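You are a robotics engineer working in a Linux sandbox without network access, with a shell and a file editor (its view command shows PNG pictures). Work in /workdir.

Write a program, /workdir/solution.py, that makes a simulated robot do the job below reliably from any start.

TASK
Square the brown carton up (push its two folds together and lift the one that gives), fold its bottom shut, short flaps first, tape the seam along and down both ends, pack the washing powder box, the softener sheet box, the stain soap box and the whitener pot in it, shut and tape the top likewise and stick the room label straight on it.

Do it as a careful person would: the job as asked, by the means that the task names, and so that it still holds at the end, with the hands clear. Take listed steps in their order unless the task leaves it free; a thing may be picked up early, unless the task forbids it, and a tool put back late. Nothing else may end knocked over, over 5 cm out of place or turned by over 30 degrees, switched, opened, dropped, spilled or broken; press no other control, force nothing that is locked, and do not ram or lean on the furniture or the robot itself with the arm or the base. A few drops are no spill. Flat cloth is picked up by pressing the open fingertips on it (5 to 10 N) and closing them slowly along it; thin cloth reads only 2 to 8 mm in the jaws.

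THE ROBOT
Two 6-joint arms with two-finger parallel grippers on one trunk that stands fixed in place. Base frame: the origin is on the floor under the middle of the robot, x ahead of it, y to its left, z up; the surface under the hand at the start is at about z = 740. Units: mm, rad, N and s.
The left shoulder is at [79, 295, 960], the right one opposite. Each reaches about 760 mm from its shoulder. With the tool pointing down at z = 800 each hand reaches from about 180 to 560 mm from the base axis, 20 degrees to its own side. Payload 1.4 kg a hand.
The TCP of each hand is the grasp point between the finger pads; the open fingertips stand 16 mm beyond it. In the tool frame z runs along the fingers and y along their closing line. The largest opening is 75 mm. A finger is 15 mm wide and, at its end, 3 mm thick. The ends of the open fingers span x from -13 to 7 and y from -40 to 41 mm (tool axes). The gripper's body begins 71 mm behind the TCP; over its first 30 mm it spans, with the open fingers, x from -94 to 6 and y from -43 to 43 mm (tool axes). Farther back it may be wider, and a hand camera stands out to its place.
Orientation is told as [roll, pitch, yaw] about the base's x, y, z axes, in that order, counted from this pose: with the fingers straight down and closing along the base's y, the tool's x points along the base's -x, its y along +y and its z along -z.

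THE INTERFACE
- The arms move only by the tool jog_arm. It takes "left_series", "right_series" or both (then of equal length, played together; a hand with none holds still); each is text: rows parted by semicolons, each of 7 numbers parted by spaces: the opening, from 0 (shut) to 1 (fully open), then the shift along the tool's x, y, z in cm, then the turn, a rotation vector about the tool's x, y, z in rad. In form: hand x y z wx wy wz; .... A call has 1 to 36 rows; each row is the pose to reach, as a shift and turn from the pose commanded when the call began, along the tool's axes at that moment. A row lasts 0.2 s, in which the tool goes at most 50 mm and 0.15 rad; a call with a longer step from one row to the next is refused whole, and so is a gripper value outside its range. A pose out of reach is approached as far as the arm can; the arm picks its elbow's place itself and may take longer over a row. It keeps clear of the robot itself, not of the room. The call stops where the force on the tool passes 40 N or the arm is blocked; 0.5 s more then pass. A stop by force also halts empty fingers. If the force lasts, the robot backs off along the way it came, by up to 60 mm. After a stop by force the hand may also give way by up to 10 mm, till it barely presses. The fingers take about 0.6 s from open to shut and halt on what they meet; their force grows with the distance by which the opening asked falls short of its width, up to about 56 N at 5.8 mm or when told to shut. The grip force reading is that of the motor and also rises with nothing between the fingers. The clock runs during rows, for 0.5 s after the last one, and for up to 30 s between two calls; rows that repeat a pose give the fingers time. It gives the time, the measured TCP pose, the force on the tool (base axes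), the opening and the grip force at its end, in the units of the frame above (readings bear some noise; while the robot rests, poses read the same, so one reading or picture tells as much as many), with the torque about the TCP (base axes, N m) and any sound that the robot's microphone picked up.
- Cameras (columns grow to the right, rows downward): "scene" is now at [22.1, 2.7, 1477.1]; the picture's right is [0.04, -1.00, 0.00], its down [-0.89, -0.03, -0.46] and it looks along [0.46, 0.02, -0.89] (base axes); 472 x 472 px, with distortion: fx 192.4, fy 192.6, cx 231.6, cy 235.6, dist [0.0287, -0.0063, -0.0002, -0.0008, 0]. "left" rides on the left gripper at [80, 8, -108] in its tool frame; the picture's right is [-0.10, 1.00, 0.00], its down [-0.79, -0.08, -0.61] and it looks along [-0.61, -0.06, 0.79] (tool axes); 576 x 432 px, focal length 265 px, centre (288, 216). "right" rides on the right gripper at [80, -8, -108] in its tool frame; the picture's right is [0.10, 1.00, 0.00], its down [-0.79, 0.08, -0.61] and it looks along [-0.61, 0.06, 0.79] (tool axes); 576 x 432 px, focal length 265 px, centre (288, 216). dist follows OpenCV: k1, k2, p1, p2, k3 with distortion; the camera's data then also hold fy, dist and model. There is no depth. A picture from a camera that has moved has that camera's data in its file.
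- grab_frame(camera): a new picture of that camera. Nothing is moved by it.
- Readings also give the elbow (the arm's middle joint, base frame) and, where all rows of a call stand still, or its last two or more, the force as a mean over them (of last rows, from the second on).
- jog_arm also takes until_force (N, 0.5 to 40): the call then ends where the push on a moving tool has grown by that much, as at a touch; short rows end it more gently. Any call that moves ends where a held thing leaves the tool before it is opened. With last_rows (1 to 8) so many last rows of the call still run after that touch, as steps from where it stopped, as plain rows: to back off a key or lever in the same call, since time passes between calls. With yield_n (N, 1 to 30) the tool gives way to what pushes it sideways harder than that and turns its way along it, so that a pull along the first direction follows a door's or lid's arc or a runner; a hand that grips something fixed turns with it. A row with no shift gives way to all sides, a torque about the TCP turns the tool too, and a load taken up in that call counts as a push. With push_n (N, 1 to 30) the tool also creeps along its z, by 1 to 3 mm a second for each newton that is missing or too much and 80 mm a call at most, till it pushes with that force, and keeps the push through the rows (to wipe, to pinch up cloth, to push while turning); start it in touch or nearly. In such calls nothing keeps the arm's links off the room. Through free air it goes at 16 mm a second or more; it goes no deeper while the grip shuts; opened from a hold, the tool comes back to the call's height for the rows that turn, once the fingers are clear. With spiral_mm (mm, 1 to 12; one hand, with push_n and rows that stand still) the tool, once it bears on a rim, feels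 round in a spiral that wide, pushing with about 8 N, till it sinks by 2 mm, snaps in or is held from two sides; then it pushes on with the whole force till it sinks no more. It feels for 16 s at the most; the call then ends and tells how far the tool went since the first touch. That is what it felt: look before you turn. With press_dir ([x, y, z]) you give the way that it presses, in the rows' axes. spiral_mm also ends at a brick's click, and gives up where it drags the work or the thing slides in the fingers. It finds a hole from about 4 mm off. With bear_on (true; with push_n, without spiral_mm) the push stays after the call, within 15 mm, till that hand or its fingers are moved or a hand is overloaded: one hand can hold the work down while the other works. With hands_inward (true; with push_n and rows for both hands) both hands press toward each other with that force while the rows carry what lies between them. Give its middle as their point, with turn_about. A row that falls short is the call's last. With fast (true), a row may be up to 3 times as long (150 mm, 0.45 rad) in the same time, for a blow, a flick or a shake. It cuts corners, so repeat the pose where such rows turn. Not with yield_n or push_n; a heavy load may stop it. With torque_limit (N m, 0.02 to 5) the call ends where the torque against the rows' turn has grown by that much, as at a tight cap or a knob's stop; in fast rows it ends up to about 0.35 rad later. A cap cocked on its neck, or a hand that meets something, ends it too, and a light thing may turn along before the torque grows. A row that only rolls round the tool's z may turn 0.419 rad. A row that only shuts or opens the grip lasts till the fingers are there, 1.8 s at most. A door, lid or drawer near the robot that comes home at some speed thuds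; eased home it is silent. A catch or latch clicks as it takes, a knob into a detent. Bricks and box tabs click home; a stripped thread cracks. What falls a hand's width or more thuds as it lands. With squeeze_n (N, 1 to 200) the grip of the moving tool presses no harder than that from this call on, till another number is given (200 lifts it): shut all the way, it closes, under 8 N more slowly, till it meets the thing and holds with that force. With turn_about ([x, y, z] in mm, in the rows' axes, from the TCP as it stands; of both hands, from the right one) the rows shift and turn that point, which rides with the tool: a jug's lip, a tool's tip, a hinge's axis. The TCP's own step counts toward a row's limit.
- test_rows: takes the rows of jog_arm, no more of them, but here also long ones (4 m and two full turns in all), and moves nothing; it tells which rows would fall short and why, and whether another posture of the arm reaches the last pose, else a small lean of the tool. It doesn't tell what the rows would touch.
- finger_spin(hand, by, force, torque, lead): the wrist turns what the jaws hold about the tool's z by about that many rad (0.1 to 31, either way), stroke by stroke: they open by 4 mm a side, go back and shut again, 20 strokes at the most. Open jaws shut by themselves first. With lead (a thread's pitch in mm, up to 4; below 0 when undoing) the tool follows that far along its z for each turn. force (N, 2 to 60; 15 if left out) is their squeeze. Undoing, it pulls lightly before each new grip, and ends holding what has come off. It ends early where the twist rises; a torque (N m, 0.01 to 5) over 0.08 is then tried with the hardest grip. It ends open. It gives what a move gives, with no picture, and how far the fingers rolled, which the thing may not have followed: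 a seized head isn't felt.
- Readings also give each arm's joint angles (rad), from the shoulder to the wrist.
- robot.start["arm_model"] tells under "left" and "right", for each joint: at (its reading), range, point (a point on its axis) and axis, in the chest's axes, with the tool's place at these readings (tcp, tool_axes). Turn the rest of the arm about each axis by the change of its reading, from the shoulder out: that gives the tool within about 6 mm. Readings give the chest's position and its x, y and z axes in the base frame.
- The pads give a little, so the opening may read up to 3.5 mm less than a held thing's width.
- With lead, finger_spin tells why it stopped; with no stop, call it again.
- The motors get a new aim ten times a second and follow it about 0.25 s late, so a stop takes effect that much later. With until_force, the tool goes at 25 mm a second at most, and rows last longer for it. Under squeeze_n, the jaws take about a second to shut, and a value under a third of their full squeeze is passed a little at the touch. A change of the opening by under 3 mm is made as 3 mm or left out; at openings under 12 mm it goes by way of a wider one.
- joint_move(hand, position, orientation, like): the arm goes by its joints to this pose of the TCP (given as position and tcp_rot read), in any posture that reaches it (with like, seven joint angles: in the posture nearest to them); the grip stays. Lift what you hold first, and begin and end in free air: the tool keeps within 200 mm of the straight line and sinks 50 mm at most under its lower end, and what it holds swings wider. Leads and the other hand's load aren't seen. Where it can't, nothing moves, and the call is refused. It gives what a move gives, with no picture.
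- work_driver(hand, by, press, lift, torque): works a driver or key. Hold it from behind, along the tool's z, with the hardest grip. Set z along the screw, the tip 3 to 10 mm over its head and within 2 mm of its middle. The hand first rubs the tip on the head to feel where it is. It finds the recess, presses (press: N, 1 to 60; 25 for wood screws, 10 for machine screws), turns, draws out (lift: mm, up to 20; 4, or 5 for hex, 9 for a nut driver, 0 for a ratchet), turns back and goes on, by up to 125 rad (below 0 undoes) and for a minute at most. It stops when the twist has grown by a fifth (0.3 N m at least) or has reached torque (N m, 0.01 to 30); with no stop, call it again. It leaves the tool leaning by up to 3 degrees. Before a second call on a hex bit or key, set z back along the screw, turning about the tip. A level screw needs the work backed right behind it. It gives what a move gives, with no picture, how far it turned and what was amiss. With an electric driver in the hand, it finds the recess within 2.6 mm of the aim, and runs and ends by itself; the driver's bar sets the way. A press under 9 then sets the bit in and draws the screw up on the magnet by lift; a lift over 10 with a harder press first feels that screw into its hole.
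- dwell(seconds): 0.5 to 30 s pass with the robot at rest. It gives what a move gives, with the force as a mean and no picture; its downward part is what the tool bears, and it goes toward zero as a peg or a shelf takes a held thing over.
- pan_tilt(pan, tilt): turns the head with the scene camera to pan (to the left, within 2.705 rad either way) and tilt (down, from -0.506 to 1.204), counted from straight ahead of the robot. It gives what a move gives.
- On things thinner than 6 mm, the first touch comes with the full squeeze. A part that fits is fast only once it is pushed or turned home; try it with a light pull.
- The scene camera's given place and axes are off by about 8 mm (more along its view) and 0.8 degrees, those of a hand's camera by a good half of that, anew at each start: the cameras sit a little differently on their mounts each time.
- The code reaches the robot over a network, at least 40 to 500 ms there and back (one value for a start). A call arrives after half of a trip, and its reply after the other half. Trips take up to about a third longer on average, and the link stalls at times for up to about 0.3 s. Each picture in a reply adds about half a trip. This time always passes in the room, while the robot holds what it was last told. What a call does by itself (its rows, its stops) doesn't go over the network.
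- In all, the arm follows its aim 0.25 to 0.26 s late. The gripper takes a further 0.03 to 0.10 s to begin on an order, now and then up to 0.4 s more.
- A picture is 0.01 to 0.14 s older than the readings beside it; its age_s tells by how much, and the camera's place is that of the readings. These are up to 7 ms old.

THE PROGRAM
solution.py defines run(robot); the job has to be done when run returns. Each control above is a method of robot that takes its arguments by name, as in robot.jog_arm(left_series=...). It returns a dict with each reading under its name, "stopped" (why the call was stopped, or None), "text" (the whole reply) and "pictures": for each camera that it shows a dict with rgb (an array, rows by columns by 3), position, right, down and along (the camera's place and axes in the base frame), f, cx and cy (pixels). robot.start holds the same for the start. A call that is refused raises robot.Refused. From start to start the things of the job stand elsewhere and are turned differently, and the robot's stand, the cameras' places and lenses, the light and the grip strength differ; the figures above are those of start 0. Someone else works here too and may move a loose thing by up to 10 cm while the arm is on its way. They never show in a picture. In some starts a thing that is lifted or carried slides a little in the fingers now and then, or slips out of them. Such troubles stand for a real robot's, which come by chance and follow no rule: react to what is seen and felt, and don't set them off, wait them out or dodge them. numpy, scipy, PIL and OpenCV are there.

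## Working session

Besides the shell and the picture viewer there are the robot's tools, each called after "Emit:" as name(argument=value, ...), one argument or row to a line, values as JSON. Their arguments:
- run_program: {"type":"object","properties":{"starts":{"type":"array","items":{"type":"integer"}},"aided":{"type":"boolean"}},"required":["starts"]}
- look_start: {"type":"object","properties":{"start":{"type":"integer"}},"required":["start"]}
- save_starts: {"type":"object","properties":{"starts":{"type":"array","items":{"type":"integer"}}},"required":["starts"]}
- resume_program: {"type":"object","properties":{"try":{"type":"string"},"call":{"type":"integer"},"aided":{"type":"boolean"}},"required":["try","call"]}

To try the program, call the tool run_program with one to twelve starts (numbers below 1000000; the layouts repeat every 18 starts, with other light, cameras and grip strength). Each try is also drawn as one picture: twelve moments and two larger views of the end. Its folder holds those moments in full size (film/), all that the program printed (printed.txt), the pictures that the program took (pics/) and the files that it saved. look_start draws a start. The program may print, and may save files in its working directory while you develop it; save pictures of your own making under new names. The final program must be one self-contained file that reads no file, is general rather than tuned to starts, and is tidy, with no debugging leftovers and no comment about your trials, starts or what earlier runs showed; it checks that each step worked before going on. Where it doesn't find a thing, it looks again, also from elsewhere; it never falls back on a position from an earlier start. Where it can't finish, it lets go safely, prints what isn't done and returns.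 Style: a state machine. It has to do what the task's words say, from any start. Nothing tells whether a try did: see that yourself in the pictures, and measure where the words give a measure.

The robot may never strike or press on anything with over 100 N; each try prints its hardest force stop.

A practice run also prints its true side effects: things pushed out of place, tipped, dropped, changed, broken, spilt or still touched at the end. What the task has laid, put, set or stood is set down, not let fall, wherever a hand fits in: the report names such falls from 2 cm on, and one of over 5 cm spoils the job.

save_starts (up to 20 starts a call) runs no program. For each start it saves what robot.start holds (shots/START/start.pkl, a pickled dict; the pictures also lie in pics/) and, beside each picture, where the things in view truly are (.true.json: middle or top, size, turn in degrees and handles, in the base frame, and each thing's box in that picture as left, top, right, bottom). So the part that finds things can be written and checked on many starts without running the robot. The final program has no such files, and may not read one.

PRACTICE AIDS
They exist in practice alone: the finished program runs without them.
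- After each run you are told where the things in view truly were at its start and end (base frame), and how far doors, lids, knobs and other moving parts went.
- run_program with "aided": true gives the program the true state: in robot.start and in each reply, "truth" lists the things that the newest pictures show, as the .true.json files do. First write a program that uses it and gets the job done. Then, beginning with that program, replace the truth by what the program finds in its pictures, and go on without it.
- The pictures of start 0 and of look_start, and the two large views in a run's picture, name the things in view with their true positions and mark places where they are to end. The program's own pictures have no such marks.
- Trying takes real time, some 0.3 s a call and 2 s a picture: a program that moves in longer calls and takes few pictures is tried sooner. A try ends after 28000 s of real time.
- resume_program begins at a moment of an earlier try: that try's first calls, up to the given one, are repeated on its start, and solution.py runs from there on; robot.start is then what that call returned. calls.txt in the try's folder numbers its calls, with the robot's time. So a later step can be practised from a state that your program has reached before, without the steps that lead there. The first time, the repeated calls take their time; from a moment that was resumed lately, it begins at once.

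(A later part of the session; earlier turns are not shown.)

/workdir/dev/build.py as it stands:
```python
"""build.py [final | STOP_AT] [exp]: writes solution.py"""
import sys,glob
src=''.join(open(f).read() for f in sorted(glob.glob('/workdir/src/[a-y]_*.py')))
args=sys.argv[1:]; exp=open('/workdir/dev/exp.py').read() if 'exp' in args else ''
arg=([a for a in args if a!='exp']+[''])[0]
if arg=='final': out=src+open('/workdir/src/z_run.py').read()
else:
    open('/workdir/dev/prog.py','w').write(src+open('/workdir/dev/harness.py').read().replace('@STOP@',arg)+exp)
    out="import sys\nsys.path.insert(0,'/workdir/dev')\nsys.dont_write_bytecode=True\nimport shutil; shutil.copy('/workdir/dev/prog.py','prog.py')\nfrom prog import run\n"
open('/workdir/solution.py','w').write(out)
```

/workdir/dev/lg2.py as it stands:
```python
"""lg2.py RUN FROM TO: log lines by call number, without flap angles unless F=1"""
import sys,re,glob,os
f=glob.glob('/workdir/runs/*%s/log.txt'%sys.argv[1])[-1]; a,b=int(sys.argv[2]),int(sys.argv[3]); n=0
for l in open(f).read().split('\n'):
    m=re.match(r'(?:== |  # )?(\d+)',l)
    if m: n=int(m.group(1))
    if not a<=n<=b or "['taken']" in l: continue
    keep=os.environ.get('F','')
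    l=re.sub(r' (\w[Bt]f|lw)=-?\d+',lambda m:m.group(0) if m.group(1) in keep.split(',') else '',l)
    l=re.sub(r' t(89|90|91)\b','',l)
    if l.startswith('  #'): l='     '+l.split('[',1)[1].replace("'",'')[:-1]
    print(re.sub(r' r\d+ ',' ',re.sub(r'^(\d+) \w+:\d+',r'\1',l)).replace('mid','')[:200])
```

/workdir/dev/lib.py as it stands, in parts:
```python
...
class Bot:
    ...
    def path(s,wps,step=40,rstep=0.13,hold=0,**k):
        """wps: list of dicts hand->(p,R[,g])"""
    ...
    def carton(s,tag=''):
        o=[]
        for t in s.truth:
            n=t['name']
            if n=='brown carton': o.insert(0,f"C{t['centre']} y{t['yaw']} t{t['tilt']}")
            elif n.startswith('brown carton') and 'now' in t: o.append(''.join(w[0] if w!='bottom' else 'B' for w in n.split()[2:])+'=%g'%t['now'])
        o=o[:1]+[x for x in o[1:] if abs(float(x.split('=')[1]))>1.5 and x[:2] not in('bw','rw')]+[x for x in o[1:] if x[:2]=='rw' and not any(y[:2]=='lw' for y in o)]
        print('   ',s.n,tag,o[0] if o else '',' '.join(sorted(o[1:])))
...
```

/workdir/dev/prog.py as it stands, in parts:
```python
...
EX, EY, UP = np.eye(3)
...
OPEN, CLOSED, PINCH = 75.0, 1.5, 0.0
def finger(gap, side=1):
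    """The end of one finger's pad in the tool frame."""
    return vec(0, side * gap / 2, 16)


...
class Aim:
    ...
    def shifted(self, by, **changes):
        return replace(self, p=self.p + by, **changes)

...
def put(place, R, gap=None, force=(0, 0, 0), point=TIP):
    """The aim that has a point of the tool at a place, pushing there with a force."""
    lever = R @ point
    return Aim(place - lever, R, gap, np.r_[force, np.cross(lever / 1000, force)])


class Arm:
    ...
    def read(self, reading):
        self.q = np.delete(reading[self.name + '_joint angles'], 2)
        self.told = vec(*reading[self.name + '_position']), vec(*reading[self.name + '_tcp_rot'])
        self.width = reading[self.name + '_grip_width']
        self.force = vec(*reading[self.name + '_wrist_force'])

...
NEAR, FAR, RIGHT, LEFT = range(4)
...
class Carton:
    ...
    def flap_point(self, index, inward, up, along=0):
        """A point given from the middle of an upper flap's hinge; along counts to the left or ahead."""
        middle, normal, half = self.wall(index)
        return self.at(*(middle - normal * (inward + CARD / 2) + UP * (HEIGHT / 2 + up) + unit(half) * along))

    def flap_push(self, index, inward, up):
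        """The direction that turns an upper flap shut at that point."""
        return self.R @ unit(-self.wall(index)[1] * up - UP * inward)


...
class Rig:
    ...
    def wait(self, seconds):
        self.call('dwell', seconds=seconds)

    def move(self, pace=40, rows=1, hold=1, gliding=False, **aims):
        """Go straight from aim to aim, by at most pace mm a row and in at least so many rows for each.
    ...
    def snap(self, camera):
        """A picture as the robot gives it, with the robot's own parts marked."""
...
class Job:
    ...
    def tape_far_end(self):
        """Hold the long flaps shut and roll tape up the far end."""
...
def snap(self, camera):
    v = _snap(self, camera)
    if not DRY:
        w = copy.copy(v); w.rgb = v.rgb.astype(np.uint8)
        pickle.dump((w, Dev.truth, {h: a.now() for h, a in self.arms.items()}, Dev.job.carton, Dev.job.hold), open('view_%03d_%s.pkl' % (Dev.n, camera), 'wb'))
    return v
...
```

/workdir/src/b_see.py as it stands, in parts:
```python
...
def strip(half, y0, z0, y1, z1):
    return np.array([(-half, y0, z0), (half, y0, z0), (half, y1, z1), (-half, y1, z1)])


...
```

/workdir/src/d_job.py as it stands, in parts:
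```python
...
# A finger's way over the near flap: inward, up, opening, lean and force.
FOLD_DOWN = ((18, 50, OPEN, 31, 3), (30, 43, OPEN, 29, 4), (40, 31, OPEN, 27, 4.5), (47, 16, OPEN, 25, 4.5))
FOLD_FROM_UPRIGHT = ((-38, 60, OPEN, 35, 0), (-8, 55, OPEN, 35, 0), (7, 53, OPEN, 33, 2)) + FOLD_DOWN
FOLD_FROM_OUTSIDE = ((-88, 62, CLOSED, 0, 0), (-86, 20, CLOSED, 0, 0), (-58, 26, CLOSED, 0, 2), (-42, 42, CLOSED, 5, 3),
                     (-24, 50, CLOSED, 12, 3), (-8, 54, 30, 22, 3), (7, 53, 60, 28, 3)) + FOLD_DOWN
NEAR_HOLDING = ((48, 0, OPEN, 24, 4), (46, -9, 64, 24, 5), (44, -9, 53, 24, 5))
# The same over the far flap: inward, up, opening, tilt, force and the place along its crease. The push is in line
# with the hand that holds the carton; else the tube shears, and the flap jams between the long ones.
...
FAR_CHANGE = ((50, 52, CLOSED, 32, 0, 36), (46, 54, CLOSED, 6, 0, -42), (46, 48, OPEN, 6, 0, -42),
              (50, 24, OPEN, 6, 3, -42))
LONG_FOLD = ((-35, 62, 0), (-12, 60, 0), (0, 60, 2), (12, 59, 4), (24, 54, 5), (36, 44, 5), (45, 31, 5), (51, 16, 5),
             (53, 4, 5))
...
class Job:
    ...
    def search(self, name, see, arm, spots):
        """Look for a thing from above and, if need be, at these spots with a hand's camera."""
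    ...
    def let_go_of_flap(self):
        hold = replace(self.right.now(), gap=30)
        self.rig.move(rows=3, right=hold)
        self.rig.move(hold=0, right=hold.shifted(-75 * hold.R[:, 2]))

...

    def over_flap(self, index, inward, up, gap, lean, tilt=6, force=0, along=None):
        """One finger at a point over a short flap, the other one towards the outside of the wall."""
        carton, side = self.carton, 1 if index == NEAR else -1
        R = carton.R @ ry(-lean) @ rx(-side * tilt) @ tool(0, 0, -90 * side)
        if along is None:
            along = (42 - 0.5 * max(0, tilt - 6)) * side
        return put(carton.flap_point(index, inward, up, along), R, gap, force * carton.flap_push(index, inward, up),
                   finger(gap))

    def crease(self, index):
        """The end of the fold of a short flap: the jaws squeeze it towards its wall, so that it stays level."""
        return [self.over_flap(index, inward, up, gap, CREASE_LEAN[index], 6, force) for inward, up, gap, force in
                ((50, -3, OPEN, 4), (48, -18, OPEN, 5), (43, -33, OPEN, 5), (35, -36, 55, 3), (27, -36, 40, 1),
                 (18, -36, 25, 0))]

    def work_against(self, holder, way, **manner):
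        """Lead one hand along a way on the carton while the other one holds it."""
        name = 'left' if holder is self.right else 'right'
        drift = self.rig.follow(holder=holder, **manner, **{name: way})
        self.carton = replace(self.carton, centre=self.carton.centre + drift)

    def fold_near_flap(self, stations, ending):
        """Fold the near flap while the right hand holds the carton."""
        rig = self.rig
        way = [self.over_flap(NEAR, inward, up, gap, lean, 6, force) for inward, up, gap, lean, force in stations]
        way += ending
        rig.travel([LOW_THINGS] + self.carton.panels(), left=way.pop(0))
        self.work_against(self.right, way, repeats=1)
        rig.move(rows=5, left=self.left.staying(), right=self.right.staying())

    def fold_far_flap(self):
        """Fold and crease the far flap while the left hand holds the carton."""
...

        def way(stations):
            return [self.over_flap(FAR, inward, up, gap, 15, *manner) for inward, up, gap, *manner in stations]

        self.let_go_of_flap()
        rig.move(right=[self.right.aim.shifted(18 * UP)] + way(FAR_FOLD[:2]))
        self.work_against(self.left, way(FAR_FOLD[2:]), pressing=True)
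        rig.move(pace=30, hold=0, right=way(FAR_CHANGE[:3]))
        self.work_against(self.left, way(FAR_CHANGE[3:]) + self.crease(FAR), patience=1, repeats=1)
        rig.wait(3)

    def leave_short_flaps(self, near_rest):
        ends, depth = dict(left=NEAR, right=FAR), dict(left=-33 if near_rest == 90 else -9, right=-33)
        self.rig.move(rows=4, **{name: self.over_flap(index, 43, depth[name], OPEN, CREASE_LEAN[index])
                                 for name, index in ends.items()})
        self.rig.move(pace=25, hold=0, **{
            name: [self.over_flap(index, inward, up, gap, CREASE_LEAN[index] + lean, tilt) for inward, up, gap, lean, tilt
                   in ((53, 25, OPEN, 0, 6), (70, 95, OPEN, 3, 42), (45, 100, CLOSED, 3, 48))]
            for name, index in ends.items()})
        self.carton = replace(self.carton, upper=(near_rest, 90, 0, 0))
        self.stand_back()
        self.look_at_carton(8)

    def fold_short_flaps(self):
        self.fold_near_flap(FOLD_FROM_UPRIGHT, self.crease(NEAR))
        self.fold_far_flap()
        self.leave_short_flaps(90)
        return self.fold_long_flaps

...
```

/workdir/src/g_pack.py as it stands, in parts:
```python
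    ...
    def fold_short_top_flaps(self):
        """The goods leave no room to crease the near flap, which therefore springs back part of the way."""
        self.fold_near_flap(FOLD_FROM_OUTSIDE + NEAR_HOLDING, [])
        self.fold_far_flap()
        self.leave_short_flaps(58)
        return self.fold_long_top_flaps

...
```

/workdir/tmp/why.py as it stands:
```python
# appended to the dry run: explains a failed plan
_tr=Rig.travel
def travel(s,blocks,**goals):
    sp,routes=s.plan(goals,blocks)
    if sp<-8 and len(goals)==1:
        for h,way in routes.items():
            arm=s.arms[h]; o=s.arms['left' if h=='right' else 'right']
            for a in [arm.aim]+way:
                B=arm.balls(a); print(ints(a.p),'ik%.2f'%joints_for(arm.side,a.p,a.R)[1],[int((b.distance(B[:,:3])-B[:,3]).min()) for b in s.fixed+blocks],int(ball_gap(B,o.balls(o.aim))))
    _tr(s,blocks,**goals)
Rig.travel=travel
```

```bash
cd /workdir && F=lBf,lw,fBf,bBf python dev/lg2.py 128_start18 169 201; echo; F=lBf,lw,fBf,bBf python dev/lg2.py 129_start21 190 222
```

```text
169 r[525,4,976] e[-8,2,1] w1 F13 (379,-32,864) y-179 lBf=-2 lw=87
170 l[286,11,864] e[-1,-1,0] w25 F6 r[518,8,968] e[5,2,-5] w1 F14 (379,-30,864) y-178 lw=86
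171 l[287,10,864] e[0,-1,0] w26 F4 r[486,4,970] e[-4,1,-5] w1 F12 (377,-32,868) y-179 lBf=19 lw=85
172 l[287,11,864] e[0,-1,0] w26 F6 r[475,4,965] e[2,0,-6] w1 F14 (377,-32,868) y-179 lBf=29 lw=85
173 l[287,11,864] e[0,-1,0] w26 F6 r[467,4,959] e[7,0,-7] w1 F13 (377,-32,868) y-179 lBf=40 lw=85
174 l[287,11,864] e[0,0,-1] w26 F4 r[461,4,954] e[12,-1,-4] w1 F14 (377,-33,868) y-179 lBf=48 lw=85
175 l[287,12,864] e[0,1,-1] w25 F2 r[451,1,939] e[10,-4,-7] w1 F10 (377,-34,864) y-180 lBf=63 lw=86
176 l[287,14,861] e[0,2,-3] w25 F7 r[447,3,931] e[11,-6,0] w1 F8 (377,-33,864) y-180 lBf=72 lw=86
177 l[286,14,861] e[-1,2,-4] w25 F2 r[445,3,915] e[7,-9,-3] w1 F6 (377,-32,864) y-180 lBf=88 lw=87
178 r[489,-71,971] e[-2,3,3] w75 F14 (377,-31,864) y-179 lBf=37 lw=87
179 l[287,13,859] e[1,-1,-1] w26 F9 r[470,-77,926] e[-16,-3,-19] w75 F10 (379,-31,864) y-179 lBf=37 lw=87
180 l[287,13,859] e[1,0,-1] w26 F8 r[488,-72,947] e[-9,2,-9] w75 F14 (379,-31,864) y-179 lBf=37 lw=87
181 l[287,14,859] e[1,0,-1] w26 F5 r[489,-78,912] e[-8,-3,-15] w75 F3 (379,-31,864) y-179 lBf=37 lw=87
182 l[287,14,859] e[1,0,-2] w25 F8 r[500,-73,903] e[2,-1,-12] w75 F4 (379,-31,864) y-179 lBf=37 lw=87
183 l[287,14,859] e[0,0,-2] w25 F7 r[493,-76,889] e[1,-3,-25] w75 F13 (379,-30,864) y-179 lBf=40 lw=87
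184 l[286,14,858] e[0,0,-2] w25 F6 r[495,-75,890] e[1,-3,-16] w75 F4 (380,-30,864) y-179 lBf=40 lw=87
185 l[287,15,859] e[1,1,-2] w25 F8 r[496,-73,892] e[4,-2,-7] w55 F11 (382,-28,864) y-179 lBf=36 lw=88
186 l[287,15,858] e[1,1,-2] w25 F7 r[493,-73,889] e[2,-3,-4] w55 F9 (382,-28,864) y-179 lBf=39 lw=88
187 l[288,15,858] e[2,1,-3] w25 F5 r[495,-68,888] e[4,2,1] w40 F6 (382,-28,864) y-178 lBf=42 lw=88
188 l[289,16,858] e[3,2,-3] w25 F4 r[493,-68,884] e[2,5,2] w40 F11 (383,-28,864) y-179 lBf=45 lw=88
189 l[294,13,860] e[8,-1,0] w25 F1 r[500,-71,889] e[6,4,12] w34 F5 (388,-29,864) y180 lBf=44 lw=88
190 l[296,12,861] e[10,-2,1] w25 F3 r[503,-74,889] e[5,5,18] w34 F11 (391,-30,864) y179 lBf=45 lw=89
191 dwell  (392,-30,864) y179 lBf=45 lw=90
192 l[304,7,867] e[2,0,4] w75 F8 r[504,-75,890] e[1,1,3] w75 F8 (389,-30,864) y-180 lBf=43 lw=89
193 l[336,-12,1009] e[-1,2,-2] w0 F4 r[466,-57,1005] e[0,-2,-7] w2 F8 (388,-30,864) y-180 lBf=43 lw=89
   fit see_carto:1339 [-5.4  4.6 -0.5  0.2] 54 / 82 (388,-30,864) y-180 lw=89
   seen [396.2 -29.7 863. ] yaw -0.6 corner 89.9 [90,90,0,0] 
== 195 fold_long_flaps clock 395
196 l[397,80,968] e[-1,1,-5] w0 F8 r[395,-138,970] e[0,0,-3] w2 F7 (388,-30,864) y-180 lBf=43 lw=89
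197 l[393,56,970] e[-5,1,-1] w0 F4 r[391,-114,969] e[-4,1,-2] w2 F7 (388,-30,864) y-180 lBf=43 lw=89
198 l[402,49,969] e[2,6,-2] w0 F8 r[398,-108,967] e[-1,-4,-5] w2 F8 (388,-31,864) y180 bBf=4 fBf=2 lBf=43 lw=89
199 l[407,49,959] e[11,21,-13] w0 F14 r[407,-106,961] e[10,-18,-12] w2 F13 (390,-31,864) y179 bBf=4 fBf=2 lBf=43 lw=89
200 l[408,50,954] e[17,32,-25] w0 F16 r[408,-106,965] e[18,-26,-13] w1 F17 (390,-31,864) y179 bBf=5 lBf=43 lw=88
201 l[417,52,955] e[33,57,-29] w0 F27 r[410,-101,958] e[27,-42,-19] w1 F24 (395,-27,864) y176 bBf=6 lBf=43 lw=87
== 201 back_off clock 406

190 r[515,-71,998] e[9,-3,-3] w30 F3 (396,-34,866) y-178 lBf=-2 lw=86
191 r[531,-1,982] e[-5,3,7] w1 F13 (396,-34,866) y-178 lBf=-2 lw=86
192 l[289,9,863] e[-3,3,-4] w25 F3 r[520,1,967] e[3,0,-6] w1 F13 (392,-31,864) y-178 lw=84
193 l[290,8,863] e[-2,3,-3] w25 F8 r[489,3,971] e[-3,0,-5] w1 F13 (391,-30,868) y-178 lBf=17 lw=84
194 l[290,9,863] e[-2,3,-4] w25 F8 r[479,4,967] e[4,0,-5] w1 F15 (391,-31,868) y-178 lBf=25 lw=84
195 l[290,9,863] e[-2,3,-4] w25 F7 r[472,4,963] e[10,0,-3] w1 F12 (391,-31,868) y-178 lBf=33 lw=84
196 l[290,9,863] e[-3,3,-4] w25 F7 r[465,3,958] e[14,0,0] w1 F13 (391,-31,868) y-178 lBf=41 lw=84
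197 l[288,9,864] e[-5,3,-3] w25 F6 r[461,2,948] e[20,-2,1] w1 F12 (387,-32,864) y-178 fBf=-2 lBf=47 lw=84
198 l[286,9,863] e[-6,3,-4] w25 F5 r[457,3,943] e[25,-2,10] w1 F12 (387,-32,864) y-178 fBf=-3 lBf=52 lw=84
199 l[285,10,862] e[-7,4,-5] w25 F8 r[456,4,940] e[29,-1,20] w1 F12 (386,-30,864) y-178 fBf=-4 lBf=55 lw=84
200 r[476,-73,969] e[-10,5,0] w75 F16 (391,-38,864) y179 lBf=-11 lw=91
201 l[289,9,862] e[2,0,0] w25 F8 r[465,-76,930] e[-18,1,-15] w75 F10 (393,-37,864) y179 lBf=-5 lw=90
202 l[293,7,863] e[6,-3,2] w25 F8 r[472,-76,941] e[-23,2,-13] w75 F15 (400,-38,868) y-180 lBf=-6 lw=91
203 l[291,6,863] e[4,-3,1] w25 F9 r[485,-79,926] e[-22,3,-3] w75 F12 (399,-39,864) y179 lBf=-27 lw=92
204 l[292,7,863] e[5,-2,1] w25 F8 r[489,-78,924] e[-18,5,1] w75 F12 (399,-39,864) y179 lBf=-36 lw=92
205 l[292,7,863] e[5,-3,1] w25 F8 r[501,-77,905] e[-8,6,1] w75 F10 (399,-39,864) y179 lBf=-77 lw=92
206 l[291,6,863] e[4,-3,1] w25 F8 r[503,-80,902] e[1,5,-1] w75 F11 (399,-39,864) y179 lBf=-82 lw=92
207 l[291,6,863] e[4,-3,1] w25 F7 r[504,-80,897] e[5,5,9] w75 F11 (399,-39,864) y179 lBf=-89 lw=93
208 l[289,7,862] e[2,-2,0] w25 F6 r[509,-80,892] e[16,6,10] w75 F11 (398,-39,864) y179 lBf=-98 lw=93
209 l[289,8,863] e[2,-1,1] w25 F5 r[513,-77,891] e[33,7,17] w55 F12 (395,-38,864) y179 lBf=-101 lw=91
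210 l[288,8,863] e[1,-1,1] w25 F4 r[505,-79,890] e[40,7,22] w55 F12 (391,-38,864) y179 lBf=-101 lw=88
211 l[285,9,862] e[-2,-1,0] w25 F5 r[500,-80,885] e[41,5,24] w40 F13 (386,-37,864) y179 lBf=-115 lw=84
212 l[285,9,862] e[-2,-1,0] w25 F5 r[498,-80,881] e[41,4,22] w40 F12 (386,-37,864) y179 lBf=-123 lw=83
     stopped in row 2 (right hand): the held thing left the tool; the commanded pose is now the measured one
214 l[285,11,863] e[-2,1,1] w25 F8 r[492,-82,879] e[33,1,23] w24 F6 (383,-37,864) y178 lBf=-142 lw=83
215 l[285,11,863] e[-2,1,1] w25 F8 r[492,-80,878] e[33,-2,23] w24 F9 (383,-37,864) y178 lBf=-142 lw=83
216 dwell  (383,-37,864) y178 lBf=-144 lw=83
217 l[288,10,863] e[1,-1,0] w75 F6 r[488,-74,893] e[0,2,6] w75 F11 (380,-35,864) y178 lBf=-99 lw=87
218 l[321,-9,1011] e[-1,1,1] w2 F4 r[448,-56,1004] e[-2,-1,-7] w2 F9 (379,-34,864) y178 lBf=-85 lw=87
219 joint_move  
220 joint_move  
   fit see_carto:1339 [-10.5  -2.7  -3.1  -1.3] 43 / 61 (379,-34,864) y178 lw=87
   seen [375.5 -35.2 863. ] yaw -3.3 corner 89.3 [90,90,0,0] 
== 222 fold_long_flaps clock 470
```

```bash
cd /workdir && cat > tmp/e1.py <<'EOF'
import sys; sys.path.insert(0,'dev'); from ed import *
cut('d_job.py',"# The same over the far flap","LONG_FOLD =",'''# The same over the far flap: inward, up, opening, tilt and force.
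FAR_FOLD = ((-30, 98, 20, 52, 0), (-32, 64, CLOSED, 38, 0), (-12, 62, CLOSED, 36, 0), (8, 61, CLOSED, 34, 3),
            (25, 57, CLOSED, 30, 4), (38, 50, CLOSED, 26, 4.5), (48, 40, CLOSED, 21, 4.5), (55, 27, CLOSED, 15, 4.5),
            (57, 13, CLOSED, 10, 4.5), (55, 1, 25, 8, 4.5))
''')
sub('d_job.py',('''tilt=6, force=0, along=None):''','''tilt=6, force=0):'''),
('''        if along is None:
            along = (42 - 0.5 * max(0, tilt - 6)) * side
        return put(carton.flap_point(index, inward, up, along), R, gap, force * carton.flap_push(index, inward, up),
                   finger(gap))''','''        return put(carton.flap_point(index, inward, up, (42 - 0.7 * max(0, tilt - 6)) * side), R, gap,
                   force * carton.flap_push(index, inward, up), finger(gap))'''),
('''
        def way(stations):
            return [self.over_flap(FAR, inward, up, gap, 15, *manner) for inward, up, gap, *manner in stations]

        self.let_go_of_flap()
        rig.move(right=[self.right.aim.shifted(18 * UP)] + way(FAR_FOLD[:2]))
        self.work_against(self.left, way(FAR_FOLD[2:]), pressing=True)
        rig.move(pace=30, hold=0, right=way(FAR_CHANGE[:3]))
        self.work_against(self.left, way(FAR_CHANGE[3:]) + self.crease(FAR), patience=1, repeats=1)
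        rig.wait(3)
''','''        way = [self.over_flap(FAR, inward, up, gap, 15, tilt, force) for inward, up, gap, tilt, force in FAR_FOLD]
        self.let_go_of_flap()
        rig.move(right=[self.right.aim.shifted(18 * UP)] + way[:2])
        self.work_against(self.left, way[2:], pressing=True)
        self.work_against(self.left, self.crease(FAR), patience=1, repeats=1)
'''),
('''    def fold_near_flap(self, stations, ending):
        """Fold the near flap while the right hand holds the carton."""
        rig = self.rig
        way = [self.over_flap(NEAR, inward, up, gap, lean, 6, force) for inward, up, gap, lean, force in stations]
        way += ending
''','''    def fold_near_flap(self, stations):
        """Fold the near flap while the right hand holds the carton. Held level, it keeps the tube from shearing."""
        rig = self.rig
        way = [self.over_flap(NEAR, inward, up, gap, lean, 6, force) for inward, up, gap, lean, force in stations]
'''),
('''        self.fold_near_flap(FOLD_FROM_UPRIGHT, self.crease(NEAR))
        self.fold_far_flap()
''','''        self.fold_near_flap(FOLD_FROM_UPRIGHT)
        self.fold_far_flap()
        self.work_against(self.right, self.crease(NEAR)[1:], patience=1, repeats=1)
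'''),
('''        ends, depth = dict(left=NEAR, right=FAR), dict(left=-33 if near_rest == 90 else -9, right=-33)
''','''        ends, depth = dict(left=NEAR, right=FAR), dict(left=-33 if near_rest == 90 else -9, right=-33)
        self.rig.wait(3)
'''),
('''FOLD_DOWN = ((18, 50, OPEN, 31, 3), (30, 43, OPEN, 29, 4), (40, 31, OPEN, 27, 4.5), (47, 16, OPEN, 25, 4.5))
''','''FOLD_DOWN = ((18, 50, OPEN, 31, 3), (30, 43, OPEN, 29, 4), (40, 31, OPEN, 27, 4.5), (47, 16, OPEN, 25, 4.5),
             (48, 0, OPEN, 24, 4), (46, -9, 64, 24, 5), (44, -9, 53, 24, 5))
'''),
('''NEAR_HOLDING = ((48, 0, OPEN, 24, 4), (46, -9, 64, 24, 5), (44, -9, 53, 24, 5))
''',''))
sub('g_pack.py',('FOLD_FROM_OUTSIDE + NEAR_HOLDING, [])','FOLD_FROM_OUTSIDE)'))
EOF
python tmp/e1.py && python dev/build.py take_gun && for s in "400,-35" "400,-65" "400,-5"; do BOX=1 SPOT=$s FROM=fold_short_flaps STOP_AT=fold_long_flaps python dev/dry2.py 0 | grep -v "^get_ready" | head -20; echo; done
```

```text
    plan take_uppe:1348 ['right'] spare -2
    leave_sho:1482 arms 51

    leave_sho:1482 arms 51

    leave_sho:1482 arms 51
```

Emit:
resume_program(
  try="122_start18",
  call=151,
  aided=true,
)

```text
start 18: the program ran to its end; ended at 425 s after 65 calls; force stops 0; side effects: none; picture: runs/130_start18/film.png
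truly, at the start (base frame, mm): brown carton middle [308.0, -19.0, 742.0], turned -90.0 degrees; washing powder box middle [401.0, 391.0, 760.0], turned 145.0 degrees; brown carton inside top [266.0, -19.0, 818.0], turned -90.0 degrees; softener sheet box middle [352.0, 321.0, 757.0], turned 145.0 degrees; stain soap box middle [335.0, 222.0, 757.0], turned 145.0 degrees; whitener pot middle [264.0, 271.0, 764.0], turned 145.0 degrees; room label middle [550.0, -365.0, 815.0], turned -108.0 degrees; brown carton front bottom flap middle [222.0, -18.0, 742.0], turned to 0.0 degrees (shut 90.0, open 0.0); brown carton left bottom flap middle [226.0, 17.0, 748.0], turned to 0.0 degrees (shut 90.0, open 0.0); brown carton left wall middle [308.0, 16.0, 748.0], turned to 2.0 degrees (shut 90.0, open 0.0); brown carton back bottom flap middle [221.0, -168.0, 751.0], turned to 0.0 degrees (shut 90.0, open 0.0); brown carton back wall middle [307.0, -169.0, 751.0], turned to 178.0 degrees (shut 90.0, open 0.0); goods tray middle [350.0, 319.0, 746.0], turned 145.0 degrees; brown carton left top flap middle [391.0, 16.0, 748.0], turned to 0.0 degrees (shut 90.0, open 0.0); brown carton front top flap middle [395.0, -19.0, 742.0], turned to 0.0 degrees (shut 90.0, open 0.0); brown carton back top flap middle [394.0, -169.0, 751.0], turned to 0.0 degrees (shut 90.0, open 0.0)
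truly, at the end (base frame, mm): brown carton middle [385.0, 36.0, 864.0], turned -178.0 degrees; washing powder box middle [401.0, 391.0, 760.0], turned 145.0 degrees; brown carton inside top [388.0, -41.0, 906.0], turned -178.0 degrees; softener sheet box middle [352.0, 321.0, 757.0], turned 145.0 degrees; stain soap box middle [335.0, 222.0, 757.0], turned 145.0 degrees; whitener pot middle [264.0, 271.0, 764.0], turned 145.0 degrees; room label middle [550.0, -365.0, 815.0], turned -108.0 degrees; red tape gun middle [317.0, -428.0, 769.0], turned 60.0 degrees; goods tray middle [350.0, 319.0, 746.0], turned 145.0 degrees; brown carton back wall middle [387.0, -118.0, 864.0], turned to 91.6 degrees (shut 90.0, open 0.0); brown carton back bottom flap middle [385.0, -88.0, 936.0], turned to 51.7 degrees (shut 90.0, open 0.0); brown carton front bottom flap middle [386.0, 6.0, 936.0], turned to 51.8 degrees (shut 90.0, open 0.0); brown carton back top flap middle [387.0, -117.0, 778.0], turned to 0.8 degrees (shut 90.0, open 0.0); brown carton front top flap middle [385.0, 36.0, 778.0], turned to 0.2 degrees (shut 90.0, open 0.0); brown carton right bottom flap middle [312.0, -45.0, 907.0], turned to 92.4 degrees (shut 90.0, open 0.0); label feeder middle [575.0, -373.0, 777.0], turned -108.0 degrees
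truly, parts that move: brown carton front bottom flap turns from 90 (shut) to 0 (open) degrees: 0 at the start, -0.9 to 90.4 on the way, 51.8 at the end; brown carton left bottom flap turns from 90 (shut) to 0 (open) degrees: 0 at the start, -3.1 to 153 on the way, 92.7 at the end; brown carton left wall turns from 90 (shut) to 0 (open) degrees: 2 at the start, 2 to 93.1 on the way, 88.4 at the end; brown carton back bottom flap turns from 90 (shut) to 0 (open) degrees: 0 at the start, -2.8 to 90.4 on the way, 51.7 at the end; brown carton back wall turns from 90 (shut) to 0 (open) degrees: 178 at the start, 86.9 to 178 on the way, 91.6 at the end; brown carton left top flap turns from 90 (shut) to 0 (open) degrees: 0 at the start, 0 to 0 on the way, 0 at the end; brown carton front top flap turns from 90 (shut) to 0 (open) degrees: 0 at the start, 0 to 3.8 on the way, 0.2 at the end; brown carton back top flap turns from 90 (shut) to 0 (open) degrees: 0 at the start, 0 to 0.8 on the way, 0.8 at the end
resume 122_start18/ck_151_fold_short_flaps.sig 0.002
fold_short_flaps@151 fold_long_flaps@201 end@216 clock 425 real 164 mid(386,-41,864) y-178 t90 bBf=51 fBf=51 lw=88 rBf=92 TODO 5
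```

Emit:
resume_program(
  try="122_start21",
  call=171,
  aided=true,
)

```text
start 21: the program ran to its end; ended at 493 s after 62 calls; force stops 0; side effects: none; picture: runs/131_start21/film.png
truly, at the start (base frame, mm): brown carton middle [377.0, -31.0, 742.0], turned -86.0 degrees; washing powder box middle [410.0, 239.0, 760.0], turned 102.0 degrees; brown carton inside top [335.0, -33.0, 818.0], turned -86.0 degrees; softener sheet box middle [327.0, 221.0, 757.0], turned 102.0 degrees; stain soap box middle [247.0, 159.0, 757.0], turned 102.0 degrees; whitener pot middle [229.0, 243.0, 764.0], turned 102.0 degrees; room label middle [620.0, -360.0, 815.0], turned -88.0 degrees; goods tray middle [324.0, 220.0, 746.0], turned 102.0 degrees; brown carton front bottom flap middle [291.0, -36.0, 742.0], turned to 0.0 degrees (shut 90.0, open 0.0); brown carton left bottom flap middle [293.0, -1.0, 748.0], turned to 0.0 degrees (shut 90.0, open 0.0); brown carton left wall middle [375.0, 4.0, 748.0], turned to 2.0 degrees (shut 90.0, open 0.0); brown carton back bottom flap middle [300.0, -186.0, 751.0], turned to 0.0 degrees (shut 90.0, open 0.0); brown carton back wall middle [386.0, -180.0, 751.0], turned to 178.0 degrees (shut 90.0, open 0.0); brown carton front top flap middle [463.0, -25.0, 742.0], turned to 0.0 degrees (shut 90.0, open 0.0); brown carton left top flap middle [457.0, 9.0, 748.0], turned to 0.0 degrees (shut 90.0, open 0.0); brown carton back top flap middle [473.0, -175.0, 751.0], turned to 0.0 degrees (shut 90.0, open 0.0)
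truly, at the end (base frame, mm): brown carton middle [393.0, 34.0, 864.0], turned -178.0 degrees; washing powder box middle [405.0, 248.0, 760.0], turned 98.0 degrees; brown carton inside top [395.0, -42.0, 906.0], turned -178.0 degrees; softener sheet box middle [321.0, 236.0, 757.0], turned 98.0 degrees; stain soap box middle [237.0, 180.0, 757.0], turned 98.0 degrees; whitener pot middle [225.0, 265.0, 764.0], turned 98.0 degrees; room label middle [620.0, -360.0, 815.0], turned -88.0 degrees; red tape gun middle [395.0, -429.0, 769.0], turned 65.0 degrees; goods tray middle [318.0, 237.0, 746.0], turned 98.0 degrees; brown carton back wall middle [395.0, -119.0, 864.0], turned to 91.1 degrees (shut 90.0, open 0.0); brown carton back bottom flap middle [394.0, -89.0, 936.0], turned to 51.9 degrees (shut 90.0, open 0.0); brown carton front bottom flap middle [394.0, 4.0, 936.0], turned to 51.9 degrees (shut 90.0, open 0.0); brown carton back top flap middle [395.0, -119.0, 778.0], turned to 0.7 degrees (shut 90.0, open 0.0); brown carton front top flap middle [393.0, 34.0, 778.0], turned to 1.0 degrees (shut 90.0, open 0.0); brown carton right bottom flap middle [320.0, -45.0, 907.0], turned to 92.1 degrees (shut 90.0, open 0.0); brown carton left bottom flap middle [468.0, -40.0, 907.0], turned to 91.7 degrees (shut 90.0, open 0.0)
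truly, parts that move: brown carton front bottom flap turns from 90 (shut) to 0 (open) degrees: 0 at the start, -1.2 to 90.4 on the way, 51.9 at the end; brown carton left bottom flap turns from 90 (shut) to 0 (open) degrees: 0 at the start, -4 to 154 on the way, 91.7 at the end; brown carton left wall turns from 90 (shut) to 0 (open) degrees: 2 at the start, 2 to 93.2 on the way, 88.9 at the end; brown carton back bottom flap turns from 90 (shut) to 0 (open) degrees: 0 at the start, -1.7 to 90.4 on the way, 51.9 at the end; brown carton back wall turns from 90 (shut) to 0 (open) degrees: 178 at the start, 86.8 to 178 on the way, 91.1 at the end; brown carton front top flap turns from 90 (shut) to 0 (open) degrees: 0 at the start, 0 to 2.8 on the way, 1 at the end; brown carton left top flap turns from 90 (shut) to 0 (open) degrees: 0 at the start, 0 to 0.2 on the way, 0.2 at the end; brown carton back top flap turns from 90 (shut) to 0 (open) degrees: 0 at the start, -0.1 to 0.7 on the way, 0.7 at the end
resume 122_start21/ck_171_fold_short_flaps.sig 0.01
fold_short_flaps@171 fold_long_flaps@218 end@233 clock 493 real 167 mid(394,-42,864) y-178 t90 bBf=51 fBf=51 lBf=91 lw=88 rBf=92 TODO 5
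```

```bash
cd /workdir && F=lBf,lw,rBf python dev/lg2.py 131_start21 180 218 | cut -c1-150
```

```text
180 r[509,-9,954] e[6,-2,2] w3 F3 l[303,8,887] e[-8,0,-7] w64 F7 (399,-37,867) y-179 t88 lw=88 rBf=101
181 r[507,-9,953] e[5,-2,1] w3 F3 l[305,8,887] e[-11,3,-10] w53 F7 (398,-37,867) y-180 t88 lw=88 rBf=104
182 r[507,-9,953] e[5,-2,1] w3 F3 l[305,8,888] e[-13,6,-12] w53 F8 (398,-37,867) y-180 t88 lw=88 rBf=104
183 l[302,8,881] e[-2,0,-7] w53 F8 r[506,-11,955] e[-1,-1,2] w3 F13 (397,-37,868) y180 t87 lw=89 rBf=111
184 r[502,-12,949] e[-4,-1,-6] w30 F10 (396,-36,864) y180 lBf=-4 lw=89 rBf=110
185 r[514,-75,994] e[8,-3,-5] w30 F2 (396,-36,864) y180 lBf=-4 lw=89 rBf=110
186 r[532,-61,965] e[-5,0,-10] w1 F2 (396,-36,864) y180 lBf=-4 lw=89 rBf=109
187 l[302,9,875] e[0,0,-6] w53 F6 r[517,-63,968] e[0,-1,-6] w1 F11 (392,-35,864) y180 lw=87 rBf=115
188 l[302,10,875] e[0,1,-6] w53 F8 r[493,-67,966] e[-3,-3,-10] w1 F12 (391,-37,864) y178 lBf=12 lw=87 rBf=116
189 l[302,10,875] e[0,1,-6] w53 F8 r[478,-70,962] e[-1,-7,-13] w1 F13 (389,-39,864) y177 lBf=22 lw=87 rBf=116
190 l[301,10,876] e[-1,1,-5] w54 F9 r[465,-72,957] e[1,-9,-13] w1 F14 (387,-41,865) y176 lBf=31 lw=87 rBf=116
191 l[300,10,875] e[-3,2,-6] w53 F6 r[456,-73,952] e[3,-8,-10] w1 F12 (386,-41,865) y175 lBf=41 lw=87 rBf=116
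192 l[299,11,875] e[-3,3,-6] w53 F8 r[450,-74,949] e[5,-6,0] w1 F6 (383,-42,865) y174 lBf=45 lw=87 rBf=116
193 l[297,12,874] e[-5,3,-7] w53 F5 r[444,-74,936] e[1,-3,2] w1 F10 (382,-43,864) y174 lBf=58 lw=87 rBf=117
     stopped in row 2 (left hand): the held thing left the tool; the commanded pose is now the measured one
195 l[295,12,871] e[-8,4,-10] w53 F5 r[453,-75,923] e[-3,-1,-2] w25 F7 (381,-43,864) y173 lBf=75 lw=87 rBf=120
196 l[289,14,862] e[-5,2,-10] w53 F8 r[477,-79,923] e[-8,-2,-4] w75 F10 (378,-44,864) y172 lBf=82 lw=88 rBf=132
197 l[289,15,861] e[-6,3,-10] w53 F8 r[478,-79,906] e[-7,-4,-2] w75 F8 (378,-44,864) y172 lBf=103 lw=88 rBf=132
198 l[286,18,858] e[-9,6,-13] w53 F7 r[495,-77,893] e[4,-3,3] w75 F8 (385,-42,864) y174 lBf=125 lw=92 rBf=136
199 l[286,18,858] e[-9,6,-13] w53 F7 r[494,-76,882] e[12,-5,-5] w75 F11 (385,-42,864) y174 lBf=137 lw=92 rBf=136
200 l[287,18,859] e[-8,5,-13] w53 F5 r[482,-73,879] e[10,-2,-6] w55 F10 (387,-41,864) y176 lBf=132 lw=93 rBf=135
201 l[288,17,860] e[-6,5,-11] w53 F4 r[480,-71,880] e[8,0,-5] w40 F12 (384,-40,864) y177 lBf=137 lw=92 rBf=132
     stopped in row 2 (right hand): the held thing left the tool; the commanded pose is now the measured one
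203 l[287,17,861] e[-7,5,-11] w53 F6 r[480,-74,882] e[4,0,-1] w24 F4 (377,-42,864) y176 lBf=153 lw=91 rBf=129
204 l[287,17,861] e[-8,5,-11] w53 F7 r[480,-73,882] e[3,1,2] w24 F9 (376,-41,864) y176 lBf=153 lw=91 rBf=129
205 r[484,-71,884] e[3,2,2] w24 F10 l[278,17,865] e[-8,4,-13] w75 F7 (377,-43,865) y179 lBf=152 lw=92 rBf=120
206 r[484,-71,884] e[4,2,2] w24 F8 l[279,18,871] e[-16,6,-14] w75 F3 (378,-43,865) y179 lBf=152 lw=92 rBf=115
207 r[484,-71,884] e[4,2,2] w24 F9 l[278,18,861] e[-19,8,-14] w75 F5 (378,-43,865) y179 lBf=152 lw=92 rBf=124
208 r[484,-72,884] e[4,1,2] w24 F9 l[280,17,861] e[-21,9,-15] w75 F8 (378,-44,865) y179 lBf=152 lw=92 rBf=123
209 r[485,-72,885] e[5,1,2] w24 F3 l[287,12,864] e[-18,6,-13] w55 F8 (380,-46,864) y-179 lBf=150 lw=90 rBf=125
210 r[487,-73,885] e[7,0,3] w24 F4 l[290,10,867] e[-15,4,-13] w39 F7 (384,-48,866) y-179 lBf=151 lw=86 rBf=138
211 r[490,-73,886] e[10,1,4] w24 F3 l[288,12,868] e[-14,4,-15] w24 F6 (388,-46,867) y-179 t92 lBf=152 lw=84 rBf=155
212 dwell  (388,-46,867) y-179 t92 lBf=152 lw=84 rBf=155
213 l[296,13,866] e[5,0,3] w75 F8 r[487,-73,891] e[-5,1,4] w74 F13 (393,-42,864) y-179 lBf=117 lw=89 rBf=117
214 l[325,-14,1009] e[-1,2,-1] w1 F4 r[455,-45,1005] e[0,0,-7] w1 F9 (393,-42,864) y-178 lBf=91 lw=89 rBf=92
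215 joint_move  
216 joint_move  
   fit see_carto:1335 [  1.4 -12.4   2.5   1.8] 48 / 66 (393,-42,864) y-178 lBf=91 lw=89 rBf=92
   seen [392.3 -42.7 863. ] yaw 2.3 corner 92.3 [90,90,0,0] 
== 218 fold_long_flaps clock 464
```

```bash
cd /workdir && cat runs/122_start32/marks.txt | tr ' ' '\n' | tail -9 | tr '\n' ' '; F=ftf,btf python dev/lg2.py 122_start32 512 556 | cut -c1-170
```

```text
pick_good@417 stow_good@424 shut_top@437 fold_short_top_flaps@446 fold_long_top_flaps@492 take_gun@526 tape_far_end@537 back_off@552 give_up@557512 l[417,105,899] e[-1,0,-3] w2 F3 (416,-4,790) y-22 btf=90
513 r[358,-21,841] e[0,1,0] w2 F17 l[405,84,897] e[-3,0,-3] w2 F8 (416,-4,790) y-22 btf=90
514 r[361,-19,844] e[3,4,3] w2 F14 l[403,75,900] e[-2,1,-2] w1 F8 (416,-4,790) y-22 btf=90 ftf=5
515 r[361,-18,844] e[3,5,3] w2 F15 l[401,66,899] e[-2,1,-2] w1 F5 (416,-4,790) y-22 btf=90 ftf=12
516 r[361,-18,844] e[3,5,4] w2 F10 l[398,56,895] e[-1,2,0] w1 F10 (416,-4,790) y-22 btf=90 ftf=21
517 r[360,-18,844] e[2,4,3] w2 F10 l[395,46,886] e[1,3,1] w1 F10 (416,-4,790) y-22 btf=90 ftf=35
518 r[354,-20,841] e[-4,2,0] w2 F13 l[390,34,874] e[4,0,3] w1 F9 (416,-4,790) y-22 btf=90 ftf=54
519 r[354,-22,840] e[-4,0,0] w2 F14 l[386,27,859] e[10,0,5] w1 F8 (416,-4,790) y-22 btf=90 ftf=72
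520 r[354,-22,840] e[-4,0,0] w2 F14 l[374,26,853] e[3,0,0] w2 F8 (416,-4,790) y-22 btf=90 ftf=80
521 r[357,-23,841] e[-1,0,0] w2 F17 l[373,26,841] e[-1,1,-1] w2 F9 (416,-4,790) y-22 btf=90 ftf=90
522 r[357,-23,841] e[-1,0,0] w2 F17 l[379,24,842] e[0,1,-2] w2 F7 (416,-4,790) y-22 btf=90 ftf=90
523 dwell  (416,-4,790) y-22 btf=90 ftf=90
524 l[420,95,924] e[9,4,-6] w2 F5 r[338,-82,931] e[5,-2,1] w2 F3 (416,-4,790) y-22 btf=53 ftf=51
   fit see_carto:1335 [ 5.5 -0.8  1.7  0. ] 67 / 79 (416,-4,790) y-22 btf=53 ftf=51
   seen [409.6  -9.7 792. ] yaw -22.9 corner 90.0 [90,90,52,52] wash[420,32,763]y158t0 soft[397,-28,760]y159t0 stai[398,-31,786]y68t0 whit[425,30,799]y98t0
== 526 take_gun clock 955
   fit see_gun:1523 [ 355.9 -424.3   48.6] 87 / 128 F(442,68,790) L(313,37,790) y-22 btf=53 ftf=51
529 r[340,-469,821] e[0,0,0] w75 F4 F(442,68,790) L(313,37,790) y-22 btf=53 ftf=51
   fit see_gun:1523 [ 350.  -431.8   50.3] 168 / 312 F(442,68,790) L(313,37,790) y-22 btf=53 ftf=51
531 r[333,-474,771] e[-2,3,1] w60 F4 F(442,68,790) L(313,37,790) y-22 btf=53 ftf=51
532 r[333,-474,746] e[-2,2,1] w60 F3 F(442,68,790) L(313,37,790) y-22 btf=53 ftf=51
533 r[338,-480,748] e[2,-2,3] w60 F6 F(442,68,790) L(313,37,790) y-22 btf=53 ftf=51
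534 r[335,-476,745] e[0,-1,1] w60 F4 F(442,68,790) L(313,37,790) y-22 btf=53 ftf=51
535 r[334,-476,743] e[0,0,0] w22 F5 F(442,68,790) L(313,37,790) y-22 btf=53 ftf=51
   fit see_hold:1585 [ 0.5  0.5  2.5  0.1  0.6 -0.3] 111 / 236 F(442,68,790) L(313,37,790) y-22 btf=53 ftf=51
537 G[198,-288,28] b0 roll-90 f[0,-1,0] true[213,-279,31] F(442,68,790) L(313,37,790) y-22 btf=53 ftf=51
== 537 tape_far_end clock 972
539 G[66,-3,65] b73 roll-2 f[0,-1,2] true[61,8,58] (416,-4,790) y-22 btf=53 ftf=51
   fit see_hold:1585 [ 0.1 -0.5  0.8 -0.7  1.9  0.8] 141 / 230 (416,-4,790) y-22 btf=53 ftf=51
541 l[347,17,923] e[0,0,-1] w73 F4 (416,-4,790) y-22 btf=53 ftf=51
542 l[342,20,885] e[-5,4,-4] w73 F3 (416,-4,790) y-22 btf=53 ftf=51
543 l[344,18,870] e[-6,4,-7] w68 F6 (416,-4,790) y-22 btf=61 ftf=58
544 l[346,20,852] e[-6,6,-10] w53 F9 (416,-4,790) y-22 btf=79 ftf=77
545 l[345,21,839] e[-7,9,-8] w46 F19 (416,-4,790) y-22 btf=90 ftf=90
546 l[345,20,838] e[-8,11,-8] w46 F18 (416,-4,790) y-22 btf=90 ftf=90
547 G[144,-11,-29] b85 roll-3 f[0,1,1] true[141,-2,-33] (416,-4,790) y-22 btf=90 ftf=90
548 G[137,-2,-41] b87 roll-2 f[0,1,0] true[132,7,-45] (416,-4,790) y-22 btf=90 ftf=90
549 G[135,-1,-47] b87 roll-2 f[0,1,0] true[131,6,-51] (416,-4,790) y-22 btf=90 ftf=90
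     heard: rip
550 l[345,21,839] e[-2,5,-5] w46 F12 G[133,-1,-56] b87 roll-2 f[-3,0,1] true[131,5,-60] (416,-4,790) y-22 btf=90 ftf=89
551 l[347,21,840] e[0,5,-4] w46 F11 G[130,2,-54] b86 roll-2 f[-8,-1,2] true[131,6,-58] (416,-4,790) y-22 btf=90 ftf=89
     heard: snap, rip
552 l[347,21,840] e[0,5,-4] w46 F11 G[129,5,-38] b85 roll-1 f[-8,-2,2] true[129,11,-43] (416,-4,790) y-22 btf=90 ftf=89
== 552 back_off clock 1002
     heard: rip
553 l[343,22,848] e[-4,0,8] w61 F3 (404,-6,790) y-23 btf=84 ftf=81
554 l[332,41,951] e[-1,-2,-1] w61 F4 (311,33,790) y-26 btf=53 ftf=52
     heard: snap
555 r[500,-13,977] e[2,-1,0] w37 F4 (303,36,790) y-26 btf=53 ftf=52
556 r[490,-61,1061] e[3,-3,-3] w37 F3 (301,37,790) y-26 btf=53 ftf=52
```

```bash
cd /workdir && for f in $(ls -d runs/1[0-2][0-9]_start*); do python - $f <<'EOF'
import sys,re
t=open(sys.argv[1]+'/log.txt').read() if __import__('os').path.exists(sys.argv[1]+'/log.txt') else ''
for m in re.finditer(r'== \d+ tape_far_end(.*?)(?=\n== |\Z)',t,re.S):
    L=m.group(1).split('\n'); o=[]; snap=''
    for i,l in enumerate(L):
        if 'heard' in l: snap='S' if 'snap' in l else 'r'
        g=re.search(r'l\[.*G\[(\S+)\] b(\d+).* true\[(\S+)\]',l)
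        if g: x=g.group(3).split(','); o.append('%s%s,%s,%s b%s'%(snap and snap+':',x[0],x[1],x[2],g.group(2))); snap=''
    print(sys.argv[1][5:].replace('start',''),'T' if ',790)' in m.group(1) else 'B',' | '.join(o[:4]))
EOF
done | tail -42
```

```text
102_4 T 
105_4 T 
106_4 T 
107_4 T 
115_9 B 
116_1 B 
116_16 B 
116_4 B 
116_9 B 
118_16 T 
120_16 T 
121_18 B 
121_20 B 
121_25 B 
121_25 T 
121_26 B 
121_29 B 
121_29 T 
121_30 B 
121_30 T 
121_31 B 
121_31 T 
122_22 B 125,-4,-62 b87 | 123,-3,-60 b87 | r:124,4,-34 b85 | 123,2,-27 b84
122_22 T r:128,-5,-54 b86 | 129,-6,-53 b86 | r:128,0,-39 b85 | 128,-3,-28 b83
122_24 B 125,2,-54 b87 | 125,0,-53 b88 | r:124,0,-25 b86 | 124,-1,-22 b85
122_24 T r:131,-8,-48 b86 | 131,-8,-47 b86 | r:130,-4,-33 b85 | r:130,-7,-23 b83
122_26 B 113,-7,-60 b89 | 111,-10,-59 b89 | r:112,-5,-41 b88 | 113,-6,-36 b87
122_26 T r:123,-18,-59 b87 | S:122,-15,-54 b87 | 121,-9,-38 b85 | 121,-12,-31 b84
122_28 B 122,-8,-54 b87 | 123,-9,-55 b88 | r:122,-2,-36 b86 | 122,-4,-32 b86
122_28 T r:128,-16,-50 b86 | 129,-15,-50 b86 | r:130,-9,-36 b84 | 131,-11,-27 b83
122_32 B 130,8,-66 b89 | 129,9,-66 b89 | r:127,16,-38 b87 | 126,13,-30 b85
122_32 T r:131,5,-60 b87 | 131,6,-58 b86 | S:129,11,-43 b85
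```

```bash
cd /workdir && for s in 26 22; do python - $s <<'EOF'
import sys,re
t=open('runs/122_start%s/log.txt'%sys.argv[1]).read()
i=[m.start() for m in re.finditer(r'== \d+ tape_far_end',t)][1]; j=t.index('lay_gun_down',i)
o=[];snap=''
for l in t[i:j].split('\n'):
    if 'heard' in l: snap=l.split('heard:')[1].strip("'] ")
    g=re.search(r'G\[(\S+)\] b(\d+).* f\[(\S+)\] true\[(\S+)\]',l)
    if g: o.append('%s b%s f%s %s'%(g.group(4),g.group(2),g.group(3),snap.upper())); snap=''
print(' | '.join(o)); print()
EOF
done; grep -n "GUN_POINTS\|ROLLER\b\|^HUB\|def gun_" src/b_see.py; sed -n '/^GUN_LEVEL/,/^def gun_scene/p' src/b_see.py
```

```text
52,-21,60 b74 f0,-1,2  | 130,-30,-34 b85 f0,1,1  | 124,-19,-46 b87 f1,2,-1  | 123,-20,-48 b87 f0,1,-1  | 123,-18,-59 b87 f-3,0,0 RIP | 122,-15,-54 b87 f-8,-1,1 SNAP, RIP | 121,-9,-38 b85 f-8,-2,2  | 121,-12,-31 b84 f-8,-2,3  | 122,-16,-22 b83 f-9,-2,2 RIP | 121,-16,-20 b83 f-9,-2,3  | 125,-21,-24 b83 f-1,0,0  | 121,-21,-17 b83 f0,-1,2  | 123,-14,8 b83 f-1,-1,2  | 84,-14,16 b77 f1,0,1  | 101,-17,18 b76 f0,0,0  | 101,-17,18 b76 f0,1,0  | 96,-21,8 b76 f1,2,-4 RIP | 99,-15,8 b76 f0,2,-9  | 101,-10,7 b74 f-2,0,-7  | 71,-5,7 b74 f-2,-1,-7 RIP | 40,-6,8 b72 f-1,-2,-6 RIP | 22,-9,7 b67 f-1,-1,-7 RIP | 2,-11,7 b62 f0,0,-8 RIP | -17,-11,8 b58 f-1,0,-8  | -39,-11,7 b53 f-1,0,-8 RIP | -50,-15,7 b51 f0,1,-8  | -55,-12,7 b47 f-3,-1,-6  | -66,-11,7 b46 f-2,-1,-7 RIP | -76,-10,7 b45 f-2,-1,-7  | -86,-13,6 b42 f-1,0,-7 RIP | -93,-11,7 b39 f-2,-1,-7  | -96,-13,7 b39 f-2,-1,-7  | -95,-3,15 b41 f0,-1,0  | -117,-10,13 b38 f0,-1,1  | -125,-12,7 b36 f0,0,1  | -130,-11,-31 b36 f1,1,0 RIP | -129,-7,-35 b37 f6,3,-1  | -130,-7,-30 b37 f10,1,-1  | -130,-11,-42 b37 f9,1,-1  | -130,-9,-44 b38 f11,2,-1  | -131,-8,-53 b38 f10,1,-1 RIP | -130,-9,-56 b40 f9,0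,-1 SNAP, RIP | -136,-1,-54 b41 f0,-2,1  | -148,1,46 b65 f-1,-4,1 SNAP

53,-8,63 b73 f0,0,2  | 134,-18,-32 b85 f0,0,1  | 129,-11,-46 b87 f0,1,0  | 127,-2,-47 b87 f0,0,0  | 128,-5,-54 b86 f-3,0,0 RIP | 129,-6,-53 b86 f-9,-1,1  | 128,0,-39 b85 f-9,-2,2 RIP | 128,-3,-28 b83 f-9,-2,2  | 128,-5,-20 b82 f-9,-2,2 RIP | 128,-7,-17 b81 f-9,-2,3  | 131,-9,-20 b83 f-1,0,0  | 129,-9,-16 b83 f-1,-1,2  | 125,-5,14 b83 f0,-1,2  | 88,-6,15 b77 f1,0,1  | 105,-11,20 b76 f0,0,0  | 100,-8,20 b76 f0,1,0  | 94,-12,9 b77 f1,2,-3 RIP | 95,-7,8 b78 f0,1,-8  | 86,3,8 b76 f0,0,-8 RIP | 83,0,7 b75 f-1,-1,-7  | 61,-5,8 b72 f-1,-1,-7 RIP | 39,-5,8 b69 f-1,-1,-7 RIP | 16,-3,8 b64 f-1,-1,-7 RIP | -5,-1,8 b59 f-1,-1,-7 RIP | -24,-4,8 b54 f-1,-1,-7 RIP | -32,-6,8 b52 f-1,-1,-7  | -42,-8,7 b49 f-2,-2,-7 RIP | -55,-7,8 b47 f-2,-1,-7  | -59,-7,6 b46 f-2,-1,-7 RIP | -76,-5,6 b45 f-1,-1,-7  | -82,-8,6 b43 f0,0,-8 RIP | -89,-8,8 b40 f-1,0,-8  | -90,-9,8 b39 f-1,0,-7  | -84,-5,17 b41 f0,0,-1  | -113,-7,7 b37 f0,0,1  | -123,-6,1 b36 f-1,-1,1  | -127,-5,-31 b36 f0,1,1  | -128,4,-33 b37 f4,1,-1 RIP | -126,1,-31 b37 f9,0,0  | -125,-4,-43 b37 f7,-1,1  | -126,-4,-45 b38 f9,0,1 RIP | -127,-1,-56 b38 f8,-1,1 SNAP, RIP | -127,-3,-64 b37 f-2,-3,3  | -142,2,49 b65 f-1,-3,1 SNAP

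277:ROLLER, HUB, GUN_LEVEL = vec(141.5, -50.5, 0), vec(35.5, 8.5, 0), TABLE + 29
280:GUN_POINTS = np.vstack([disc(centre, radius, z)[::2] for centre, radius in ((HUB, 54), (ROLLER, 12)) for z in (-29, 29)]
284:def gun_scene(views, gun):
```

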